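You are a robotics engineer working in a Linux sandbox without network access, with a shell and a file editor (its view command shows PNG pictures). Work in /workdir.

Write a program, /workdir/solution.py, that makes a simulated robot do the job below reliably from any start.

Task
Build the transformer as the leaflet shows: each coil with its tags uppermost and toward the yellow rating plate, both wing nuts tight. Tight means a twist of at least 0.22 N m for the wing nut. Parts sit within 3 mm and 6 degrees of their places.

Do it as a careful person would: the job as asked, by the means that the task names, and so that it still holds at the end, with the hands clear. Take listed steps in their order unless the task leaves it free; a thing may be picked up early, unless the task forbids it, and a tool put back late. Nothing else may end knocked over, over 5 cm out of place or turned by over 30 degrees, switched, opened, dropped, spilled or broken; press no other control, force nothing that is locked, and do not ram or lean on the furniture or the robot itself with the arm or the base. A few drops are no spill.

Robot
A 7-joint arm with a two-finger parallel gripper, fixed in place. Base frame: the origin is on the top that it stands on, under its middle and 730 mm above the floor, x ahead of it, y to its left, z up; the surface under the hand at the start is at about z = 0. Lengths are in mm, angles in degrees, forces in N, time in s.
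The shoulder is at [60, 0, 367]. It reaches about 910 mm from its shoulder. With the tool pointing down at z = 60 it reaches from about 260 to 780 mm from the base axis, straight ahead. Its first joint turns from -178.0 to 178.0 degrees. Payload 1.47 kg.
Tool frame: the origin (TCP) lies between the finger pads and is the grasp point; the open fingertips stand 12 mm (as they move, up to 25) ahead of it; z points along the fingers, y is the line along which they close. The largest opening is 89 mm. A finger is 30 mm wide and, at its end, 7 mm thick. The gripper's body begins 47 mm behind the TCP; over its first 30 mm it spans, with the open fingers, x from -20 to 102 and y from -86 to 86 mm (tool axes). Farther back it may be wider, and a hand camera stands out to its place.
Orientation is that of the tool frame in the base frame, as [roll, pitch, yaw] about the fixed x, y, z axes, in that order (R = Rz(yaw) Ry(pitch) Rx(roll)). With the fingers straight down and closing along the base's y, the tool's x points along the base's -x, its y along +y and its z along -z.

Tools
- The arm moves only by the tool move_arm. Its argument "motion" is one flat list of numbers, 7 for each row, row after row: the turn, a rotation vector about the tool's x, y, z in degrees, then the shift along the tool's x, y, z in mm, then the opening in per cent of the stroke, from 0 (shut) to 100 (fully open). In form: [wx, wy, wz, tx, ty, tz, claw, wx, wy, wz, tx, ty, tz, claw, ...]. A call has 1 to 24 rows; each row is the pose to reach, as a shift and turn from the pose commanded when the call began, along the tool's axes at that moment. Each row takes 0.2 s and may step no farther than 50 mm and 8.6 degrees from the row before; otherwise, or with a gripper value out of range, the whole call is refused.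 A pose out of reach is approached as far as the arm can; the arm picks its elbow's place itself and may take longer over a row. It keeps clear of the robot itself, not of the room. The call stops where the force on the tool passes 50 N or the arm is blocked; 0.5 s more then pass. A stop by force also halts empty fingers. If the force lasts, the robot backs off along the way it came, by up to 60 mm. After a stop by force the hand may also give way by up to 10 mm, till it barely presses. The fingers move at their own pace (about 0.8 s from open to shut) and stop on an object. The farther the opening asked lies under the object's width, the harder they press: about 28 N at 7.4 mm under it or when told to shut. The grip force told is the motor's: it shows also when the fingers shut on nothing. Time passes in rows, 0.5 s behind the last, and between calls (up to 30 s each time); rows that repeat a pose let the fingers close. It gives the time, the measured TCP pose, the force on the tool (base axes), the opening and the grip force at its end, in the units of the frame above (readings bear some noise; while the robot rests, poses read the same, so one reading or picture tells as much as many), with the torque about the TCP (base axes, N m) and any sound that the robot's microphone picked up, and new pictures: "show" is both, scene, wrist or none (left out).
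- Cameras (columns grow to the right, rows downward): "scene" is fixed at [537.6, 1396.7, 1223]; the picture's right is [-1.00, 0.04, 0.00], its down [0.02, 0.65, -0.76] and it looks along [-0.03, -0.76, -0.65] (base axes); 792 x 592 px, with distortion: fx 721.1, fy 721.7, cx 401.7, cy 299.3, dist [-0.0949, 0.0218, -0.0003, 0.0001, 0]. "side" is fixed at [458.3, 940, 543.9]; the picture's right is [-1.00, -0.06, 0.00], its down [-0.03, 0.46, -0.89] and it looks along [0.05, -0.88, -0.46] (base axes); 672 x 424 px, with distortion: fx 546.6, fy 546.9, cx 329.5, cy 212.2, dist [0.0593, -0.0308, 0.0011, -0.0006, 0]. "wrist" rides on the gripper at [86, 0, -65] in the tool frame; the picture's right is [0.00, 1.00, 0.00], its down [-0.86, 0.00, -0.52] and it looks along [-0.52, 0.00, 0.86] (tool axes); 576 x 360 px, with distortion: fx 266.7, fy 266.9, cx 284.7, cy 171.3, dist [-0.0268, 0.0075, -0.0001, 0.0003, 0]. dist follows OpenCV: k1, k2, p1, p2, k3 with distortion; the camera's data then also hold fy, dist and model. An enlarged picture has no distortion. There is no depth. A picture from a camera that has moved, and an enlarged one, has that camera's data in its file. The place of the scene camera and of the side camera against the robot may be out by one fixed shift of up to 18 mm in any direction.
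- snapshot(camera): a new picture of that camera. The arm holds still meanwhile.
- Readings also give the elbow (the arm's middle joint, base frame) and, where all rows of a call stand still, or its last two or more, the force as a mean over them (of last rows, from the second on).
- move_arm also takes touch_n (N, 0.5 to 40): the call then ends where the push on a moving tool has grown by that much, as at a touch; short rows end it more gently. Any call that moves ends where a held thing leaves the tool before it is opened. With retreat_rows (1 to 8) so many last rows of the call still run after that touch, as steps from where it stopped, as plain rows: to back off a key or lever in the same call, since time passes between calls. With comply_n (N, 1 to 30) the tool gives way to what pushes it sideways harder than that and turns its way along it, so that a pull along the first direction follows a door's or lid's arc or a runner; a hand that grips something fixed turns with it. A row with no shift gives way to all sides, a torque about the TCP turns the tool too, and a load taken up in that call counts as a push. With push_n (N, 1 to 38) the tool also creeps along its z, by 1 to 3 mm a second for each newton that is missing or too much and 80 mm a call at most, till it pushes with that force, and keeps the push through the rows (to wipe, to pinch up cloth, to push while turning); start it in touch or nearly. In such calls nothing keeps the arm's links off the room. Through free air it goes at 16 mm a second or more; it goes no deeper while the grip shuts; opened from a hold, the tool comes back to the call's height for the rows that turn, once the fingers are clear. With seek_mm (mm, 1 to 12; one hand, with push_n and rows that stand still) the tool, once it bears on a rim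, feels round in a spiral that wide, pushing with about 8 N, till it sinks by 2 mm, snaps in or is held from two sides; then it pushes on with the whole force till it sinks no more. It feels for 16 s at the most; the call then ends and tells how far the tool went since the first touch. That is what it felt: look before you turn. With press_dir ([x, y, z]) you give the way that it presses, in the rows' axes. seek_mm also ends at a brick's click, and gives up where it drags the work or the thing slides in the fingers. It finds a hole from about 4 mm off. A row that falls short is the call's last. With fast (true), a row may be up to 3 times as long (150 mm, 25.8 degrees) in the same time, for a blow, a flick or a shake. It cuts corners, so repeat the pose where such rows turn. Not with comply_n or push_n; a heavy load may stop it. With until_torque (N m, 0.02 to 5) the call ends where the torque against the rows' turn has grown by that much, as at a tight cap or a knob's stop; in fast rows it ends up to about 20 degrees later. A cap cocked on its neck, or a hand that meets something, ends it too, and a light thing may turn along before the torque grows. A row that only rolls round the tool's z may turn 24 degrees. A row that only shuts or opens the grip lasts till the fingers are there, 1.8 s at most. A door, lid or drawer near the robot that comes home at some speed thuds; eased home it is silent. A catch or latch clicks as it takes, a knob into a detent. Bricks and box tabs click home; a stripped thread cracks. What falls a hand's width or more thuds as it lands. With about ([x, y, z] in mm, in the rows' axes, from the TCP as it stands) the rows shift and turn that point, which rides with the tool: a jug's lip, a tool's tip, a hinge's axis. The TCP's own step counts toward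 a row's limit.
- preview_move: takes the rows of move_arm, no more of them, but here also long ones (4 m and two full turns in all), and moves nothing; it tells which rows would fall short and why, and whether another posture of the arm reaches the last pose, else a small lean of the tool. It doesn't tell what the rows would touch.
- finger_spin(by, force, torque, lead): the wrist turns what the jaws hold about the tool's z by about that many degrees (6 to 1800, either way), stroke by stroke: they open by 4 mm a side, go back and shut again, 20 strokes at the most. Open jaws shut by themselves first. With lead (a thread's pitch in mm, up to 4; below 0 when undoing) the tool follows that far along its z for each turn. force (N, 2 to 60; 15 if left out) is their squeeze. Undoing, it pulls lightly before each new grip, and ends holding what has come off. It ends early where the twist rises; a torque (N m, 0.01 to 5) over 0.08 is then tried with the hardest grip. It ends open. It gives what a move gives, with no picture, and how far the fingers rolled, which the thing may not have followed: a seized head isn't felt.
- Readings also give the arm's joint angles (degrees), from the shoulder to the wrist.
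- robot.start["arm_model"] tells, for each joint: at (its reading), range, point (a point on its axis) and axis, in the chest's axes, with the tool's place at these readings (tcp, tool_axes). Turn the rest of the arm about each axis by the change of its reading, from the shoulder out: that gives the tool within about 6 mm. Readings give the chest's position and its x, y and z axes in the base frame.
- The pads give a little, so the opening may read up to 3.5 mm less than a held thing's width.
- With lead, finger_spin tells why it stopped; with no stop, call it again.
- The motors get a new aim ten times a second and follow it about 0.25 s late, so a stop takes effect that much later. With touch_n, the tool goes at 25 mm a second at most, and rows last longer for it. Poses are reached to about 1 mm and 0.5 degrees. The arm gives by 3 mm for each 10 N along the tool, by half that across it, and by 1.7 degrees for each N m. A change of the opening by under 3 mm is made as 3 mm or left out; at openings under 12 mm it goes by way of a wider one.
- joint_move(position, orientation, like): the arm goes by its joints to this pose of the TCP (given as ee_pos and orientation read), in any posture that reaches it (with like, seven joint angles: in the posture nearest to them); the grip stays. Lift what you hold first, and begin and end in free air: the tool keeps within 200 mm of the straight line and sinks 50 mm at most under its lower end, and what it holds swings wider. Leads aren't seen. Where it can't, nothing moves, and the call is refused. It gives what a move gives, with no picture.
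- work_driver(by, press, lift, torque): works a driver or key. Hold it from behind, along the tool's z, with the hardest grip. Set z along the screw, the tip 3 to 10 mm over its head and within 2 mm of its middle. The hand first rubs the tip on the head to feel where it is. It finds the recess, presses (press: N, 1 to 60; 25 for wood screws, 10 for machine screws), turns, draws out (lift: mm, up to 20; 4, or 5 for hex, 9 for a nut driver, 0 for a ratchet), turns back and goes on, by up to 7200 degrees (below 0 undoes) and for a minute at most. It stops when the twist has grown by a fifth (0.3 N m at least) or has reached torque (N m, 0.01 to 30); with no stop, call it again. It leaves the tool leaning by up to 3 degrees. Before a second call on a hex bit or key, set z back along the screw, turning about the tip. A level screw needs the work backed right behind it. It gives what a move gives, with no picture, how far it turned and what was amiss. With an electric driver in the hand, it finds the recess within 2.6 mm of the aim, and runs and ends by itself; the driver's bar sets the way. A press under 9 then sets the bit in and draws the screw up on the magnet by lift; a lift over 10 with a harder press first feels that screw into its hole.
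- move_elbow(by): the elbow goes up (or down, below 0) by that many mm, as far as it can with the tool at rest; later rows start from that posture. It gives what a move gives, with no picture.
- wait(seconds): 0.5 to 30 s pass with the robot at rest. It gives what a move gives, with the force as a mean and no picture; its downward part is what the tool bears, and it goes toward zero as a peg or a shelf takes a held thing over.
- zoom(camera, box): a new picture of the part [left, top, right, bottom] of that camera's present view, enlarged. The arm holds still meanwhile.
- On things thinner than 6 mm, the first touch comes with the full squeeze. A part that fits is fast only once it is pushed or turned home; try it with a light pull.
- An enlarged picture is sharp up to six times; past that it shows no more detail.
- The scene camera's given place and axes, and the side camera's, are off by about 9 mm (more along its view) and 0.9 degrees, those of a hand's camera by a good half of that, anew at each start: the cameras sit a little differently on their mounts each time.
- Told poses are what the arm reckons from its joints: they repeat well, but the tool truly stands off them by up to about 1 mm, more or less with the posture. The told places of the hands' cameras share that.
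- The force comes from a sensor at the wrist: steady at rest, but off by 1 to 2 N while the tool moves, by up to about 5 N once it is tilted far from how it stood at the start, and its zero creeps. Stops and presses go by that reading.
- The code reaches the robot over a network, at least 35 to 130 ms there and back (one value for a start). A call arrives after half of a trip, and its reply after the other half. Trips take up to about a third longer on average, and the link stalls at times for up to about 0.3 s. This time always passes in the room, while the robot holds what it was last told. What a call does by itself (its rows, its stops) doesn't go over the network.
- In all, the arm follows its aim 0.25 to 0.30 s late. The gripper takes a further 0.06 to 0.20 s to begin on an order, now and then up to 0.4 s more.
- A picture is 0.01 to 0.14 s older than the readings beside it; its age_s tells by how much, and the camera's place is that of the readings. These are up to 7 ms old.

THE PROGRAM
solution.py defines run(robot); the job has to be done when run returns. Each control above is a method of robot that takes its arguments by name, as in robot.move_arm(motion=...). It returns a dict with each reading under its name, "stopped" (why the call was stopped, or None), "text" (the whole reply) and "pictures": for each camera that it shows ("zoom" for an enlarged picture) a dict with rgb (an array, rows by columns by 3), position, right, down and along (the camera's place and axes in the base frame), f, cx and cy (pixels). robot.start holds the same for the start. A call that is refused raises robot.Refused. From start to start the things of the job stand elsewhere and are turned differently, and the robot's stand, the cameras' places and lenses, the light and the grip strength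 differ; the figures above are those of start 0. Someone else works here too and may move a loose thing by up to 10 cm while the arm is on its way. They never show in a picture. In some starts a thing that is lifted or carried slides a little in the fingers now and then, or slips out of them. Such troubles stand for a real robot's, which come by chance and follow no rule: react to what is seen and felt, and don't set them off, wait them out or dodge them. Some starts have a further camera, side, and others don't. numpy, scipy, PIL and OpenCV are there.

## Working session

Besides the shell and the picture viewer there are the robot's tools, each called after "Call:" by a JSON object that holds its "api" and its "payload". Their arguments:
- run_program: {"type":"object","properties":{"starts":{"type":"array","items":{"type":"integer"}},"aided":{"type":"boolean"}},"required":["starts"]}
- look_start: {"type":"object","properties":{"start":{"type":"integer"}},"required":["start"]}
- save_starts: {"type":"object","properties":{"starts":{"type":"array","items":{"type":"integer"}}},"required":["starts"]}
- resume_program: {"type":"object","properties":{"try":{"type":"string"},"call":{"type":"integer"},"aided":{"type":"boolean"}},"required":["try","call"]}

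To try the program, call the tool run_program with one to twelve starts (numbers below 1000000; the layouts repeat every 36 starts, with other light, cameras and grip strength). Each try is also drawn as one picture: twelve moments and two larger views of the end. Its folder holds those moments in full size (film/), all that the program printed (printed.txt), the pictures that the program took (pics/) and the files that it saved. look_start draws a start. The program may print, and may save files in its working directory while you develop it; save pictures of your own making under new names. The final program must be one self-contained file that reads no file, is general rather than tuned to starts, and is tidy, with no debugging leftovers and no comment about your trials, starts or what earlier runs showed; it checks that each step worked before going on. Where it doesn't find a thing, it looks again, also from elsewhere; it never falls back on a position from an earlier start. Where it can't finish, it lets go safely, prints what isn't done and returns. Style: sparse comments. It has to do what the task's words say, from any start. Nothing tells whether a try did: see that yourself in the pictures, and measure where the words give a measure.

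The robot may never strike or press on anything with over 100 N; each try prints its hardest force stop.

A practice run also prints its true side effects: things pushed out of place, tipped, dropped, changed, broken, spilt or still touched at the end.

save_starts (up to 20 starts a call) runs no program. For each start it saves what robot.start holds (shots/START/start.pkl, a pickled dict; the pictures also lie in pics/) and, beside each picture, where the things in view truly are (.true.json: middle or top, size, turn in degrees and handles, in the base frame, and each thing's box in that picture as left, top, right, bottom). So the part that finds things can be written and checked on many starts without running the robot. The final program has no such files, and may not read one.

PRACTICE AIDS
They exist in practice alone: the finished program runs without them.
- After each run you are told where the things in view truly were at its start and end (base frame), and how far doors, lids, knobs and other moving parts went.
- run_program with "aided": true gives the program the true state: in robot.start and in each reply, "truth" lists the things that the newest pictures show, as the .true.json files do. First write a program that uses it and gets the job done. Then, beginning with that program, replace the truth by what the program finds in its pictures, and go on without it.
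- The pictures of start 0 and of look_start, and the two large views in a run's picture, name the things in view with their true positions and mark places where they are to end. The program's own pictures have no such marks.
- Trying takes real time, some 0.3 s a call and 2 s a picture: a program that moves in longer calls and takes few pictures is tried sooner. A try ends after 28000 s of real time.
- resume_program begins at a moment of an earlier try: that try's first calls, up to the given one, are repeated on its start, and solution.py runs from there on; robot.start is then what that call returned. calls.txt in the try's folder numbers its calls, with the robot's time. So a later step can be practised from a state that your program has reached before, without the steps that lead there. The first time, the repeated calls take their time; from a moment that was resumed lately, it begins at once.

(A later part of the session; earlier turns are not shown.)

View /workdir/v/a.png

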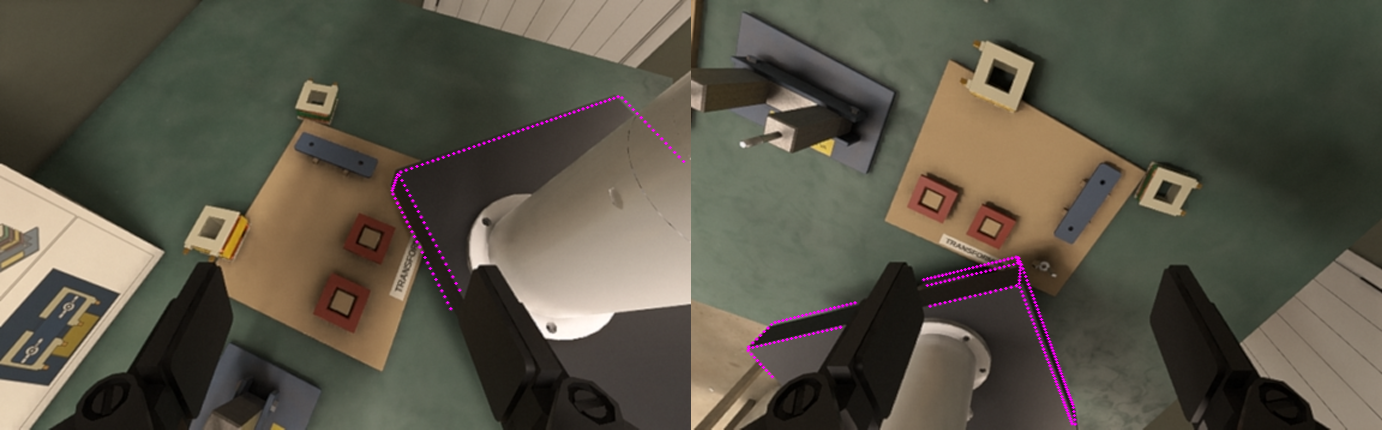

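```bash
cd /workdir && ls && wc -l src/*.py
```

```text
armv.py
base.py
base2.py
build.sh
dev.py
dev_collect.py
dev_tail.py
explib.py
explib2.py
fake.py
grip.py
kin.py
lib.py
meas.py
meas2.py
meas3.py
mont.py
mounts.pkl
pics
room.py
runs
shapes0.py
shots
show.py
solution.py
src
start0
stats.py
tab.py
tab.txt
v
vis0.py
  128 src/a_geom.py
  247 src/b_shapes.py
  275 src/c_vision.py
  108 src/d_kin.py
  124 src/e_arm.py
  142 src/f_kinds.py
  240 src/g_bench.py
  228 src/h_plan.py
  289 src/i_job.py
 1781 total
```

```bash
cd /workdir && cat src/a_geom.py src/b_shapes.py
```

```text
"""Builds the transformer: collars, coils, yoke, strap and wing nuts.

Lengths are in mm, angles in degrees, poses are 4 x 4 matrices in the base frame.
Things are found by fitting their edge models to pictures of the wrist camera.
"""
import copy
import functools
import itertools
from dataclasses import dataclass

import cv2
import numpy as np
from numpy.lib.stride_tricks import sliding_window_view
from scipy.spatial import ConvexHull
from scipy.spatial.transform import Rotation

X, Y, Z = np.eye(3)


class Trouble(Exception):
    """A step didn't work, and may be tried again."""


class GiveUp(Exception):
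    """The job can't be finished."""


# ---------------------------------------------------------------- geometry

def rot(axis, degrees):
    """Rotation matrices about the x, y or z axis (0, 1, 2)."""
    a = np.radians(np.asarray(degrees, float))
    i, j = (axis + 1) % 3, (axis + 2) % 3
    R = np.zeros(a.shape + (3, 3))
    R[..., axis, axis] = 1
    R[..., i, i] = R[..., j, j] = np.cos(a)
    R[..., j, i] = np.sin(a)
    R[..., i, j] = -np.sin(a)
    return R


def pose(R=np.eye(3), p=(0, 0, 0)):
    T = np.zeros(np.shape(R)[:-2] + (4, 4))
    T[..., :3, :3], T[..., :3, 3], T[..., 3, 3] = R, p, 1
    return T


def shift(x=0, y=0, z=0):
    return pose(p=(x, y, z))


def turn(axis, degrees):
    return pose(rot(axis, degrees))


def inverse(T):
    return np.linalg.inv(T)


def apply(T, points):
    """Moves points by one pose, or by each pose of a stack."""
    moved = np.asarray(points, float) @ np.swapaxes(T[..., :3, :3], -1, -2)
    return moved + (T[..., None, :3, 3] if np.ndim(points) > 1 else T[..., :3, 3])


def norm(v):
    return np.linalg.norm(v, axis=-1)


def unit(v):
    return np.asarray(v, float) / np.maximum(norm(v), 1e-9)[..., None]


def wrap(degrees):
    return (degrees + 180) % 360 - 180


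def heading(v):
    return np.degrees(np.arctan2(v[1], v[0]))


def angle(a, b):
    return np.degrees(np.arccos(np.clip(unit(a) @ unit(b), -1, 1)))


def rotvec(R):
    return Rotation.from_matrix(R).as_rotvec(degrees=True)


def from_rotvec(v):
    return Rotation.from_rotvec(v, degrees=True).as_matrix()


def swing(a, b):
    """The least rotation that turns direction a to direction b."""
    axis = np.cross(a, b)
    return from_rotvec(angle(a, b) * unit(axis if norm(axis) > 1e-6 else np.roll(a, 1)))


def gap(A, B):
    """Distance and angle between two poses."""
    return norm(A[:3, 3] - B[:3, 3]), norm(rotvec(A[:3, :3].T @ B[:3, :3]))


def corners(lo, hi):
    return np.array(list(itertools.product(*zip(lo, hi))), float)


def beyond(points, frames, halves):
    """Distances from each point to each box."""
    local = np.einsum('bji,abj->abi', frames[:, :3, :3], points[:, None] - frames[:, :3, 3])
    return norm(np.maximum(np.abs(local) - halves, 0))


def overlap(frames, halves, others, other_halves):
    """Whether any box of one set cuts any of the other, by separating axes."""
    i, k = np.nonzero(beyond(frames[:, :3, 3], others, other_halves) < norm(halves)[:, None])
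    a, b, T = halves[i], other_halves[k], inverse(frames)[i] @ others[k]
    R, t, size = T[:, :3, :3], T[:, :3, 3], np.abs(T[:, :3, :3]) + 1e-6
    apart = (np.abs(t) > a + np.einsum('nik,nk->ni', size, b)).any(1)
    apart |= (np.abs(np.einsum('nik,ni->nk', R, t)) > b + np.einsum('nik,ni->nk', size, a)).any(1)
    p, q = [1, 2, 0], [2, 0, 1]
    reach = a[:, p, None] * size[:, q] + a[:, q, None] * size[:, p]
    reach += b[:, None, p] * size[:, :, q] + b[:, None, q] * size[:, :, p]
    apart |= (np.abs(t[:, q, None] * R[:, p] - t[:, p, None] * R[:, q]) > reach).any((1, 2))
    return not apart.all()


# ---------------------------------------------------------------- shapes

class Shape:
    """Convex solids, and sample points on the edges that show in a picture."""

    def __init__(self, step=3.0):
        self.step, self.weight = step, 1
        self.vertices, self.hulls = np.zeros((0, 3)), []
        self.frames, self.halves = np.zeros((0, 4, 4)), np.zeros((0, 3))
        self.points, self.tangents = np.zeros((0, 3)), np.zeros((0, 3))
        self.radii, self.weights = np.zeros(0), np.zeros(0)

    def solid(self, vertices, frame=np.eye(4)):
        lo, hi = vertices.min(0), vertices.max(0)
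        self.frames = np.r_[self.frames, [frame @ shift(*(lo + hi) / 2)]]
        self.halves = np.r_[self.halves, [(hi - lo) / 2]]
        vertices = apply(frame, vertices)
        self.vertices = np.r_[self.vertices, vertices]
        self.hulls.append(np.unique(ConvexHull(vertices).equations.round(4), axis=0).astype(np.float32))
        self.middle = (self.vertices.min(0) + self.vertices.max(0)) / 2
        self.radius = norm(self.vertices - self.middle).max()

    def block(self, x, y, z, frame=np.eye(4)):
        self.solid(corners(*zip(x, y, z)), frame)

    def samples(self, points, tangents, radius=0):
        self.points = np.r_[self.points, points]
        self.tangents = np.r_[self.tangents, np.broadcast_to(tangents, points.shape)]
        self.radii = np.r_[self.radii, np.full(len(points), radius)]
        self.weights = np.r_[self.weights, np.full(len(points), self.weight)]

    def line(self, a, b, radius=0):
        a, b = np.array(a, float), np.array(b, float)
        n = int(norm(b - a) / self.step + 0.51)
        self.samples(a + np.outer((np.arange(n) + 0.5) / max(n, 1), b - a), unit(b - a), radius)

    def loop(self, points):
        for a, b in zip(points, np.roll(points, -1, 0)):
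            self.line(a, b)

    def rectangle(self, x, y, z):
        self.loop([(x[0], y[0], z), (x[1], y[0], z), (x[1], y[1], z), (x[0], y[1], z)])

    def circle(self, x, radius, z, n=12):
        rays = rot(2, np.arange(n) * 360 / n) @ X
        self.samples((x, 0, z) + radius * rays, np.cross(Z, rays))

    def prism(self, base, rise):
        base = np.array(base, float)
        self.solid(np.r_[base, base + rise])
        self.loop(base)
        self.loop(base + rise)
        for point in base:
            self.line(point, point + rise)

    def box(self, x, y, z):
        self.prism([(x[i], y[k], z[0]) for i, k in ((0, 0), (1, 0), (1, 1), (0, 1))],
                   Z * (z[1] - z[0]))

    def tube(self, x, radius, z):
        ring = x * X + radius * rot(2, np.arange(0, 360, 30)) @ X
        self.solid(np.r_[ring + z[0] * Z, ring + z[1] * Z])
        for side in (-radius, radius):
            self.line((x, 0, z[0]), (x, 0, z[1]), side)

    def thinned(self, count):
        sparse = copy.copy(self)
        keep = np.unique(np.linspace(0, len(self.points) - 1, count).astype(int))
        for name in ('points', 'tangents', 'radii', 'weights'):
            setattr(sparse, name, getattr(self, name)[keep])
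        return sparse

    def outline(self, eyes):
        """The sample points; those of a tube go to its flanks as each eye sees them."""
        return self.points + self.radii[:, None] * unit(np.cross(Z, eyes[:, None] - self.points))

    def hides(self, eyes, points, inset):
        """Whether a solid, shrunk by the inset, stands between each eye and its points."""
        hidden = np.zeros(points.shape[:-1], bool)
        eyes, points = eyes[:, None].astype(np.float32), points.astype(np.float32)
        for planes in self.hulls:
            start, end = (np.tensordot(planes[:, :3], v, (1, 2)) for v in (points, eyes))
            fall = start - end
            t = (start + planes[:, 3, None, None] + inset) / np.where(fall, fall, 1e-9)
            hidden |= np.where(fall >= 0, t, 0).max(0) < np.where(fall < 0, t, 1).min(0)
        return hidden


def span(half, middle=0):
    return middle - half, middle + half


LEGS = (-36, 36)
CLAMP_TOP, LEG_TOP, STUD_TOP, BOARD_TOP = 34, 105, 141, 9


@functools.cache
def core_shape():
    s = Shape(4)
    s.box(span(79.4), span(54.6), (0, 7.7))
    s.rectangle(span(36.3), (-51.9, -23.7), 8.1)
    s.block(span(36), span(12.5), (0, CLAMP_TOP - 1))
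    for side, x in zip((-1, 1), LEGS):
        s.box(span(61.5), span(1.95, 14.45 * side), (7.7, CLAMP_TOP))
        s.box(span(12.5, x), span(12.5), (7.7, LEG_TOP - 1.5))
        s.rectangle(span(11, x), span(11), LEG_TOP)
        s.tube(x, 3, (LEG_TOP, STUD_TOP - 1))
        s.circle(x, 2, STUD_TOP, 6)
    return s


@functools.cache
def collar_shape():
    s = Shape(2.5)
    s.box(span(23.8), span(23.8), (0, 6))
    s.rectangle(span(14.25), span(14.25), 6)
    return s


def bobbin_shape(height, band):
    s = Shape(2.5)
    s.box(span(25), span(25), (0, 2.2))
    s.box(span(25), span(25), (height - 2.2, height))
    s.box(span(24.3), span(24.3), span(band, height / 2))
    s.block(span(23), span(23), (1, height - 1))
    for z in (0, height):
        s.rectangle(span(13.05), span(13.05), z)
    return s


def coil_shape(height, band):
    s = bobbin_shape(height, band)
    s.weight = 1.5
    for x in (-19, 19):
        s.box(span(4, x), (-29.1, -25), (height - 4.8, height - 0.3))
        s.box(span(2.8, x), (-36.1, -29.1), (height - 2.7, height - 1.9))
    return s


def bar_shape():
    s = Shape(2.5)
    s.box(span(48.5), span(12.5), (0, 24))
    return s


def yoke_shape():
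    s = bar_shape()
    s.weight = 3
    for x, z in itertools.product(LEGS, (0, 24)):
        s.circle(x, 3.45, z)
    return s


@functools.cache
def strap_shape():
    s = Shape(2.5)
    s.block(span(56), span(15), (0, 4.5))
    for side, z in itertools.product((-1, 1), (0, 4.5)):
        s.line((-52, 15 * side, z), (52, 15 * side, z))
        s.line((56 * side, -11, z), (56 * side, 11, z))
    s.weight = 2
    for x, z in itertools.product(LEGS, (0, 4.5)):
        s.circle(x, 3.4, z)
    return s


@functools.cache
def nut_shape():
    s = Shape(1.2)
    s.tube(0, 7.5, (0, 9.6))
    for z in (0, 9.6):
        s.circle(0, 7.5, z, 32)
        s.circle(0, 3.3, z, 16)
    wing = ((5.5, 2), (17, 9), (19, 18.5), (12, 21), (5.5, 9.8))
    for side in (-1, 1):
        s.prism([(side * x, -1.7, z) for x, z in wing], 3.4 * Y)
    return s


def board_shape(side):
    """A board with its two collar stands and its peg; the one at +x also has the strap's rests."""
    s = Shape(8)
    s.box(span(130), span(110), (0, BOARD_TOP))
    for x in (-85, -5):
        s.block(span(17, side * x), span(17, -45), (0, 15.5))
        s.block(span(10, side * x), span(10, -45), (0, 20))
    s.block(span(2.5, side * 85), span(2.5, -65), (0, 19))
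    for y in (19, 61) if side > 0 else ():
        s.block(span(20, 85), span(3.5, y), (0, 17))
    return s


def leaflet_shape():
    s = Shape(10)
    sheet = shift(0, -98, 7.5) @ turn(0, 60)
    s.block(span(210), (0, 300), (-6, 0), sheet)
    s.block(span(210), span(98), (0, 7))
    s.loop(apply(sheet, [(-210, 0, 0), (210, 0, 0), (210, 300, 0), (-210, 300, 0)]))
    return s


def room_shape():
    """The wall and its shelf, in the frame of the core."""
    s = Shape()
    s.block(span(900), (410, 500), (0, 1200))
    s.block(span(900), (190, 500), (610, 1200))
    return s


def stand_shape():
    """The robot's own stand."""
    s = Shape()
    s.block(span(138), (-125, 220), (60, 102))
    s.block(span(110), span(110), (0, 60))
    for yaw in (0, 45):
        s.block(span(48), span(48), (100, 400), shift(60) @ turn(2, yaw))
    s.block(span(40, -100), span(40, 180), (100, 1200))
    return s


def fingertip(width):
    """How far the fingertips stand ahead of the TCP at this opening."""
    return np.sqrt(55 ** 2 - (width / 2 - 8.94) ** 2) - 30.04


@functools.cache
def finger_shape(width):
    s = Shape()
    y, z = width / 2, fingertip(width)
    finger = ((15, 0, 7, -40, 0), (8.5, 7, 13, -40, -6), (14, -2, 17, -54, -36),
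              (7, 13, 30, -68, -44), (6, 25, 42, -92, -55))
    for (half, inner, outer, back, front), side in itertools.product(finger, (-1, 1)):
        s.block(span(half), (side * (y + inner), side * (y + outer)), (z + back, z + front))
    return s


@functools.cache
def hand_shape(width):
    s = copy.deepcopy(finger_shape(width))
    s.block(span(23), span(52), (-77, -45))
    s.block(span(38), span(57), (-160, -75))
    s.block((-54, -25), span(18), (-128, -77))
    s.block((68, 111), span(19), (-99, -56))
    s.block((30, 85), span(9), (-128, -73))
    return s
```

```bash
cd /workdir && cat src/c_vision.py src/d_kin.py
```

```text
# ---------------------------------------------------------------- vision

DIRECTIONS = 12


class Edges:
    """Gradients of a picture's log colours, at a coarser scale."""

    def __init__(self, rgb, shrink):
        small = cv2.resize(rgb.astype(np.float32), None, fx=1 / shrink, fy=1 / shrink,
                           interpolation=cv2.INTER_AREA)
        small = np.log(cv2.GaussianBlur(small, (0, 0), 0.8) + 20)
        self.x, self.y = cv2.Sobel(small, -1, 1, 0) / 8, cv2.Sobel(small, -1, 0, 1) / 8
        self.size = np.hypot(norm(self.x), norm(self.y))
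        self.shrink, self.faint = shrink, max(0.018, 2.5 * float(np.quantile(self.size, 0.4)))

    def cells(self, pixels):
        return (pixels + 0.5) / self.shrink - 0.5

    def strength(self, response):
        """From 0 for none to 1 for a clear edge."""
        square = np.maximum(response, 0) ** 2
        return square / (square + self.faint ** 2)

    def profiles(self, pixels, normals, steps):
        """The response to edges along a line across each pixel."""
        probes = (self.cells(pixels)[:, None] + steps[:, None] * normals[:, None]).astype(np.float32)
        x, y = (cv2.remap(g, probes, None, cv2.INTER_LINEAR) for g in (self.x, self.y))
        nx, ny = normals.T[:, :, None, None]
        return norm(x * nx + y * ny) - norm(x * ny - y * nx)

    def maps(self):
        """For each direction, how near each cell is to such an edge, from 0 to 100."""
        maps = []
        for a in np.arange(DIRECTIONS) * np.pi / DIRECTIONS:
            c, s = np.float32(np.cos(a)), np.float32(np.sin(a))
            found = self.strength(norm(self.x * c + self.y * s) - 1.5 * norm(self.x * s - self.y * c))
            maps.append(65 * cv2.GaussianBlur(cv2.dilate(found, None), (0, 0), 0.8) + 35 * found)
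        return np.array(maps).astype(np.uint8)


class Picture:
    """An undistorted picture of the wrist camera."""

    def __init__(self, data, arm):
        self.rgb, self.focal = data['rgb'], data['f']
        self.centre = np.array([data['cx'], data['cy']])
        self.arm, self.tool, self.joints = arm, arm.tool, arm.joints
        self.covers = [(finger_shape(round(arm.width)), arm.tool)]
        self.levels = {}

    @property
    def camera(self):
        return self.tool @ self.arm.mount

    def project(self, points):
        seen = apply(inverse(self.camera), points)
        return self.centre + self.focal * seen[..., :2] / np.maximum(seen[..., 2:], 1)

    def rays(self, pixels):
        flat = (pixels - self.centre) / self.focal
        return np.concatenate([flat, np.ones_like(flat[..., :1])], -1) @ self.camera[:3, :3].T

    def locate(self, pixels, height):
        """Where the pixels' rays meet level planes."""
        eye, rays = self.camera[:3, 3], self.rays(pixels)
        return eye + rays * ((height - eye[2]) / np.minimum(rays[..., 2], -0.05))[..., None]

    def grain(self, point):
        """The size of a pixel at a point."""
        return max(apply(inverse(self.camera), point)[2], 1) / self.focal

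    def inside(self, pixels):
        return ((pixels > 3) & (pixels < np.array(self.rgb.shape[1::-1]) - 4)).all(-1)

    def edges(self, grain, point):
        """The edges at a scale whose cells are about this large at a point."""
        level = max(round(3 * np.log2(grain / self.grain(point))), 0)
        if level not in self.levels:
            self.levels[level] = Edges(self.rgb, 2 ** (level / 3))
        return self.levels[level]

    def uncovered(self, points, others=(), margin=1):
        """Which points lie in the picture, and behind neither the fingers nor the others."""
        flat, eye = points.reshape(-1, 3), self.camera[:3, 3]
        shown, rays = self.inside(self.project(flat)), unit(flat - eye)
        for shape, T in (*self.covers, *others):
            middle = apply(T, shape.middle) - eye
            near = shown & (middle @ middle - (rays @ middle) ** 2 < (shape.radius + margin) ** 2)
            if near.any():
                back = inverse(T)
                shown[near] = ~shape.hides(apply(back, eye)[None], apply(back, flat[near])[None], -margin)[0]
        return shown.reshape(points.shape[:-1])

    def tint(self, points):
        """Logs of red over green and of blue over green at the points that are in view."""
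        pixels = self.project(points[self.uncovered(points)]).round().astype(int)
        colours = np.log(self.rgb[pixels[:, 1], pixels[:, 0]] + 5.0)
        return (colours[:, ::2] - colours[:, 1:2]).T

    def outline(self, shape, poses):
        """A shape's edge points at each pose, their pixels and normals, and which face the eye."""
        eyes = apply(inverse(poses), self.camera[:3, 3])
        local = shape.outline(eyes)
        points = apply(poses, local)
        pixels = self.project(points)
        along = unit(self.project(apply(poses, local + 0.1 * shape.tangents)) - pixels)
        slant = np.abs((unit(local - eyes[:, None]) * shape.tangents).sum(-1))
        shown = (slant < 0.97) & ~shape.hides(eyes, local, 0.2)
        return points, pixels, along[..., ::-1] * (-1, 1), shown

    def visible(self, shape, T, others):
        points, pixels, normals, shown = (v[0] for v in self.outline(shape, T[None]))
        shown &= self.uncovered(points, others)
        return points[shown], pixels[shown], normals[shown], shape.weights[shown]

    def measure(self, shape, T, reach, others=()):
        """Finds the nearest edge for each model point.

        Gives the points, the normals of the planes through the eye and those edges, and
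        the edges' strengths.
        """
        points, pixels, normals, _ = self.visible(shape, T, others)
        if not len(points):
            return points, points, np.zeros(0)
        edges = self.edges(max(reach / 7, 0.2), points.mean(0))
        limit = max(reach / self.grain(points.mean(0)) / edges.shrink, 2)
        steps = np.arange(-int(limit) - 1, int(limit) + 2)
        response = edges.profiles(pixels, normals, steps)
        before, here, after = response[:, :-2], response[:, 1:-1], response[:, 2:]
        peaks = (here > before) & (here >= after)
        offsets = steps[1:-1] + peaks * (before - after) / np.minimum(before - 2 * here + after, -1e-9) / 2
        strengths = peaks * edges.strength(here) * np.exp(-2 * (offsets / limit) ** 2)
        best = np.arange(len(points)), strengths.argmax(1)
        pixels = pixels + edges.shrink * offsets[best][:, None] * normals
        planes = np.cross(self.rays(pixels), self.rays(pixels + normals[:, ::-1] * (-1, 1)))
        return points, unit(planes), strengths[best]

    def evidence(self, shape, T, others=()):
        """The length of a pose's edges that the picture bears out, and their length in view."""
        points, pixels, normals, worth = self.visible(shape, T, others)
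        if not len(points):
            return np.zeros(2)
        grain, edges = self.grain(points.mean(0)), self.edges(0.15 + shape.step / 8, points.mean(0))
        response = edges.profiles(pixels, normals, np.arange(-6, 7))
        here = response[:, 5:8].max(1)
        found = edges.strength(here) * np.clip(here / np.maximum(response[:, 3:10].max(1), 1e-6), 0, 1) ** 2
        apart = pixels[:, None] - pixels
        across = np.abs((apart * normals).sum(-1)) / edges.shrink
        twins = np.maximum(1 - norm(apart) * grain / shape.step, 0) * (across < 2) * (normals @ normals.T) ** 4
        lengths = worth * shape.step / twins.sum(1)
        return np.array([found @ lengths, lengths.sum()])

    def sweep(self, shape, poses, reach, grain, others=()):
        """Slides the outline of each pose over the picture; gives the best places and scores."""
        middles = apply(poses, shape.middle)
        edges = self.edges(grain, middles.mean(0))
        m = int(reach / self.grain(middles.mean(0)) / edges.shrink) + 1
        maps = np.pad(edges.maps, ((0, 0), (m, m + 1), (m, m + 1)))
        windows = sliding_window_view(maps, (2 * m + 1, 2 * m + 1), axis=(1, 2))
        points, pixels, normals, shown = self.outline(shape.thinned(240), poses)
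        places, which = np.unique((points[shown] // 4).astype(np.int64) @ (1, 1 << 12, 1 << 24),
                                  return_index=True, return_inverse=True)[1:]
        shown[shown] = self.uncovered(points[shown][places], others)[which]
        shown &= self.inside(pixels)
        bins = np.round(heading(np.moveaxis(normals, -1, 0)) * DIRECTIONS / 180).astype(int) % DIRECTIONS
        cells = edges.cells(pixels).round().astype(int)
        scores, slides = np.zeros(len(poses)), np.zeros((len(poses), 2))
        for i, use in enumerate(shown):
            sums = windows[bins[i, use], cells[i, use, 1], cells[i, use, 0]].sum(0, np.uint16)
            scores[i] = sums.max() / 100 / (use.sum() + 15)
            slides[i] = np.unravel_index(sums.argmax(), sums.shape)[::-1]
        moved = poses.copy()
        pixels = self.project(middles) + (slides - m) * edges.shrink
        moved[:, :3, 3] += self.locate(pixels, middles[:, 2]) - middles
        return moved, scores

    def peaks(self, values, apart, count):
        """The pixels where a map of the picture is highest, best first."""
        rows, columns = np.nonzero((values == cv2.dilate(values, np.ones((apart, apart)))) & (values > 0))
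        return np.c_[columns, rows][np.argsort(-values[rows, columns])[:count]].astype(float)

    def yellow_spots(self):
        red, green, blue = np.log(cv2.GaussianBlur(self.rgb.astype(np.float32), (0, 0), 3) + 15).transpose(2, 0, 1)
        return self.locate(self.peaks(green - blue - 1.5 * np.abs(red - green) - 0.1, 25, 8), 8)

    def busy_spots(self, known):
        """Places where edges run in several directions, and no known thing hides the bench."""
        height, width = self.rgb.shape[:2]
        grid = np.stack(np.meshgrid(np.arange(1.5, width, 4), np.arange(1.5, height, 4)), -1)
        free = self.uncovered(self.locate(grid, BOARD_TOP + 6), known, 4).astype(np.float32)
        free = cv2.resize(cv2.erode(free, None), None, fx=4, fy=4)[:height, :width]
        edges = self.edges(0.01, self.locate(self.centre, 0))
        weight = free * edges.strength(edges.size / 1.5) / (edges.size + 1e-6) ** 2
        xx, xy, yy = (cv2.GaussianBlur((a * b).sum(-1) * weight, (0, 0), 6)
                      for a, b in itertools.combinations_with_replacement((edges.x, edges.y), 2))
        lesser = (xx + yy - np.hypot(xx - yy, 2 * xy)) / 2
        return self.locate(self.peaks(lesser - 0.025, 21, 40), BOARD_TOP + 6)


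def nudged(T, about, change):
    """A pose turned about a point by change[:3] (radians), then shifted by change[3:6]."""
    return shift(*(about + change[3:6])) @ pose(from_rotvec(np.degrees(change[:3]))) @ shift(*-about) @ T


def weights(picture, point, strengths, misses, reach):
    grain = picture.grain(point)
    return strengths / (0.4 + grain) ** 2 / (1 + (misses / (0.3 * reach + grain / 2)) ** 2)


def fit(shape, T, pictures, slack, others=(), reaches=(4, 3, 2, 1.5, 1, 1), axes=np.eye(3)):
    """Refines a pose; the slack tells how far it may turn and shift along the axes.

    Gives the pose as each picture has it, for they differ a little with the arm's posture.
    """
    first, count = T, len(pictures)
    drift = [min(0.03 + 0.03 * norm((p.joints - pictures[-1].joints)[:6]),
                 0.4 + 0.004 * norm(p.camera[:3, 3] - T[:3, 3])) for p in pictures]
    stiffness = np.diag(np.r_[np.radians(slack[:3]), slack[3:], np.repeat(drift, 3)] ** -2.0)
    for part in (np.s_[:3, :3], np.s_[3:6, 3:6]):
        stiffness[part] = axes @ stiffness[part] @ axes.T
    offsets = np.zeros((count, 3))
    for reach in reaches:
        middle = apply(T, shape.middle)
        strayed = np.r_[np.radians(rotvec(T[:3, :3] @ first[:3, :3].T)),
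                        middle - apply(first, shape.middle), offsets.ravel()]
        normal, pull = stiffness.copy(), -stiffness @ strayed
        for k, picture in enumerate(pictures):
            points, planes, strengths = picture.measure(shape, shift(*offsets[k]) @ T, reach, others)
            misses = ((points - picture.camera[:3, 3]) * planes).sum(1)
            J = np.c_[np.cross(points - middle, planes), planes, np.kron(np.eye(count)[k], planes)]
            weighted = J.T * weights(picture, middle, strengths, misses, reach)
            normal += weighted @ J
            pull -= weighted @ misses
        change = np.linalg.solve(normal, pull)
        T, offsets = nudged(T, middle, change), offsets + change[6:].reshape(-1, 3)
    return np.array([shift(*offset) @ T for offset in offsets])


def judge(shape, T, picture, others=()):
    """A pose's merit (edges borne out against edges missed), and the share that is borne out."""
    found, length = picture.evidence(shape, T, others)
    return np.array([found - 0.4 * length, found / (length + 20)])


def calibrate(arm, shape, pictures, poses):
    """Finds how the camera sits on the hand from views of a thing that stands level on the bench.

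    The poses are the thing's as each picture alone has it; gives its true pose.
    """
    T = shift(*np.mean(poses, 0)[:2, 3]) @ turn(2, heading(poses[-1][:3, 0]))
    slack = np.r_[np.radians((0.1, 0.1, 9)), 99, 99, 0.2, np.radians((0.6, 0.6, 0.5)), 6, 6, 6]
    stiffness, told = slack ** -2.0, arm.mount
    for reach in (2, 3, 2, 2, 1.5, 1.5, 1, 1, 1):
        off = inverse(told) @ arm.mount
        strayed = np.r_[np.radians(rotvec(swing(Z, T[:3, 2]))), 0, 0, T[2, 3],
                        np.radians(rotvec(off[:3, :3])), off[:3, 3]]
        normal, pull = np.diag(stiffness), -stiffness * strayed
        for picture, seen in zip(pictures, poses):
            points, planes, strengths = picture.measure(shape, seen, reach)
            R, eye = picture.camera[:3, :3], picture.camera[:3, 3]
            trust = weights(picture, T[:3, 3], strengths, ((points - eye) * planes).sum(1), reach)
            points = apply(T @ inverse(seen), points)
            J = np.c_[np.cross(points - T[:3, 3], planes), planes,
                      -np.cross(points - eye, planes) @ R, -planes @ R]
            normal += (J.T * trust) @ J
            pull -= (J.T * trust) @ ((points - eye) * planes).sum(1)
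        change = np.linalg.solve(normal, pull)
        T = nudged(T, T[:3, 3], change[:6])
        arm.mount = arm.mount @ nudged(np.eye(4), np.zeros(3), change[6:])
        poses = [T] * len(pictures)
    return T


# ---------------------------------------------------------------- kinematics

SHOULDER = np.array([60, 0, 367.0])
UPPER_ARM = np.array([52.5, 0, 293])
FOREARM = np.array([-77.5, 0, 342.5])
WRIST_TO_TCP = np.array([-76, 0, 246.9])
JOINT_LOW = np.array([-175, -116, -175, -3, -175, -95, -175])
JOINT_HIGH = np.array([175, 118, 175, 181, 175, 178, 175])
BALL = 54


def forward(q):
    """The tool's poses at these joint angles, and the middles of balls that cover the arm."""
    q = np.asarray(q, float)
    R3 = rot(2, q[..., 0]) @ rot(1, q[..., 1]) @ rot(2, q[..., 2])
    R4 = R3 @ rot(1, q[..., 3])
    R5 = R4 @ rot(2, q[..., 4])
    R6 = R5 @ rot(1, q[..., 5])
    elbow = SHOULDER + R3 @ UPPER_ARM
    wrist = elbow + R4 @ FOREARM
    balls = [elbow + R3 @ (0, y, 0) for y in (-45, 45)]
    balls += [elbow + R4 @ (-77.5, 0, z) for z in (90, 170, 250)]
    balls += [wrist + R5 @ (0, y, 0) for y in (-40, 40)]
    balls += [wrist + R6 @ (-76, 0, z) for z in (10, 70)]
    return pose(R6 @ rot(2, q[..., 6] + 180), wrist + R6 @ WRIST_TO_TCP), np.stack(balls, -2)


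def solutions(tool):
    """Joint angles that reach a pose, sampled over the last joint."""
    q7 = np.arange(-168, 169, 3.0)
    R6 = tool[:3, :3] @ rot(2, -q7 - 180)
    reach = tool[:3, 3] - R6 @ WRIST_TO_TCP - SHOULDER
    a, b = norm(UPPER_ARM), norm(FOREARM)
    cosine = (norm(reach) ** 2 - a * a - b * b) / (2 * a * b)
    q4 = np.degrees(np.arccos(np.clip(cosine, -1, 1))) + angle(UPPER_ARM, FOREARM)
    reach4 = rot(1, -q4) @ UPPER_ARM + FOREARM
    reach6 = np.einsum('nji,nj->ni', R6, reach)
    sine = -reach6[:, 1] / reach4[:, 0]
    real = (np.abs(cosine) < 0.985) & (np.abs(sine) < 0.97)
    q4, q7, R6, reach4, reach6, sine = (v[real] for v in (q4, q7, R6, reach4, reach6, sine))
    found = []
    for q5 in (np.degrees(np.arcsin(sine)), wrap(180 - np.degrees(np.arcsin(sine)))):
        q6 = wrap(heading((reach4[:, 2], reach4[:, 0] * np.cos(np.radians(q5))))
                  - heading((reach6[:, 2], reach6[:, 0])))
        R3 = R6 @ rot(1, -q6) @ rot(2, -q5) @ rot(1, -q4)
        q1, q3 = heading((R3[:, 0, 2], R3[:, 1, 2])), heading((-R3[:, 2, 0], R3[:, 2, 1]))
        q2 = np.degrees(np.arccos(np.clip(R3[:, 2, 2], -1, 1)))
        found += [np.c_[q1, q2, q3, q4, q5, q6, q7],
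                  np.c_[wrap(q1 + 180), -q2, wrap(q3 + 180), q4, q5, q6, q7]]
    q = np.concatenate(found)
    return q[((q > JOINT_LOW + 6) & (q < JOINT_HIGH - 6)).all(1)]


def strain(q):
    """How awkward postures are: near a joint's limit, twisted, or with the elbow low."""
    room = np.minimum(q - JOINT_LOW, JOINT_HIGH - q)
    elbow = (rot(1, q[:, 1]) @ rot(2, q[:, 2]) @ UPPER_ARM)[:, 2]
    return (10 * np.maximum(18 - room, 0).sum(1) + 0.5 * (297 - elbow)
            + 0.6 * np.abs(q[:, 2]) + 0.3 * np.abs(q[:, 4]))


def nearest(tool, joints):
    """The posture at a pose that is nearest to the given one, or None if all are far from it."""
    q = solutions(tool)
    far = norm(q - joints)
    return q[far.argmin()] if len(q) and far.min() < 70 else None


def raised(joints):
    """Some postures above the given one, drawn inward or outward."""
    tool = forward(joints)[0]
    inward = unit((SHOULDER - tool[:3, 3]) * (1, 1, 0))
    moves = ((70, 0), (70, 70), (150, 0), (150, 90), (150, -60), (240, 0), (240, 150), (0, 130))
    found = (nearest(shift(*(min(rise, 340 - tool[2, 3]) * Z + pull * inward)) @ tool, joints)
             for rise, pull in moves)
    return [q for q in found if q is not None]


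class Space:
    """What the robot has to keep clear of: (shape, pose, margin) for each obstacle."""

    def __init__(self, obstacles):
        self.frames = np.concatenate([T @ shape.frames for shape, T, _ in obstacles])
        self.halves = np.concatenate([shape.halves + margin for shape, _, margin in obstacles])

    def blocks(self, shape, poses, margin=0):
        frames = poses[..., None, :, :] @ shape.frames
        halves = shape.halves + np.broadcast_to(margin, poses.shape[:-2])[..., None, None]
        return overlap(frames.reshape(-1, 4, 4), halves.reshape(-1, 3), self.frames, self.halves)

    def admits(self, q, margin=10):
        balls = forward(q)[1]
        room = beyond(balls.reshape(-1, 3), self.frames, self.halves).min(1)
        return room.reshape(balls.shape[:-1]).min(-1) > BALL + margin

    def posture(self, tool, joints, also=()):
        """An easy posture at a pose, from which the arm can also go on to the other poses."""
        q = solutions(tool)
        if not len(q):
            return None
        q = q[self.admits(q)]
        for best in q[np.argsort(strain(q) + 0.1 * np.abs(q - joints).sum(1))][:24:6]:
            further = [nearest(other, best) for other in also]
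            if all(p is not None and self.admits(p) for p in further):
                return best
        return None
```

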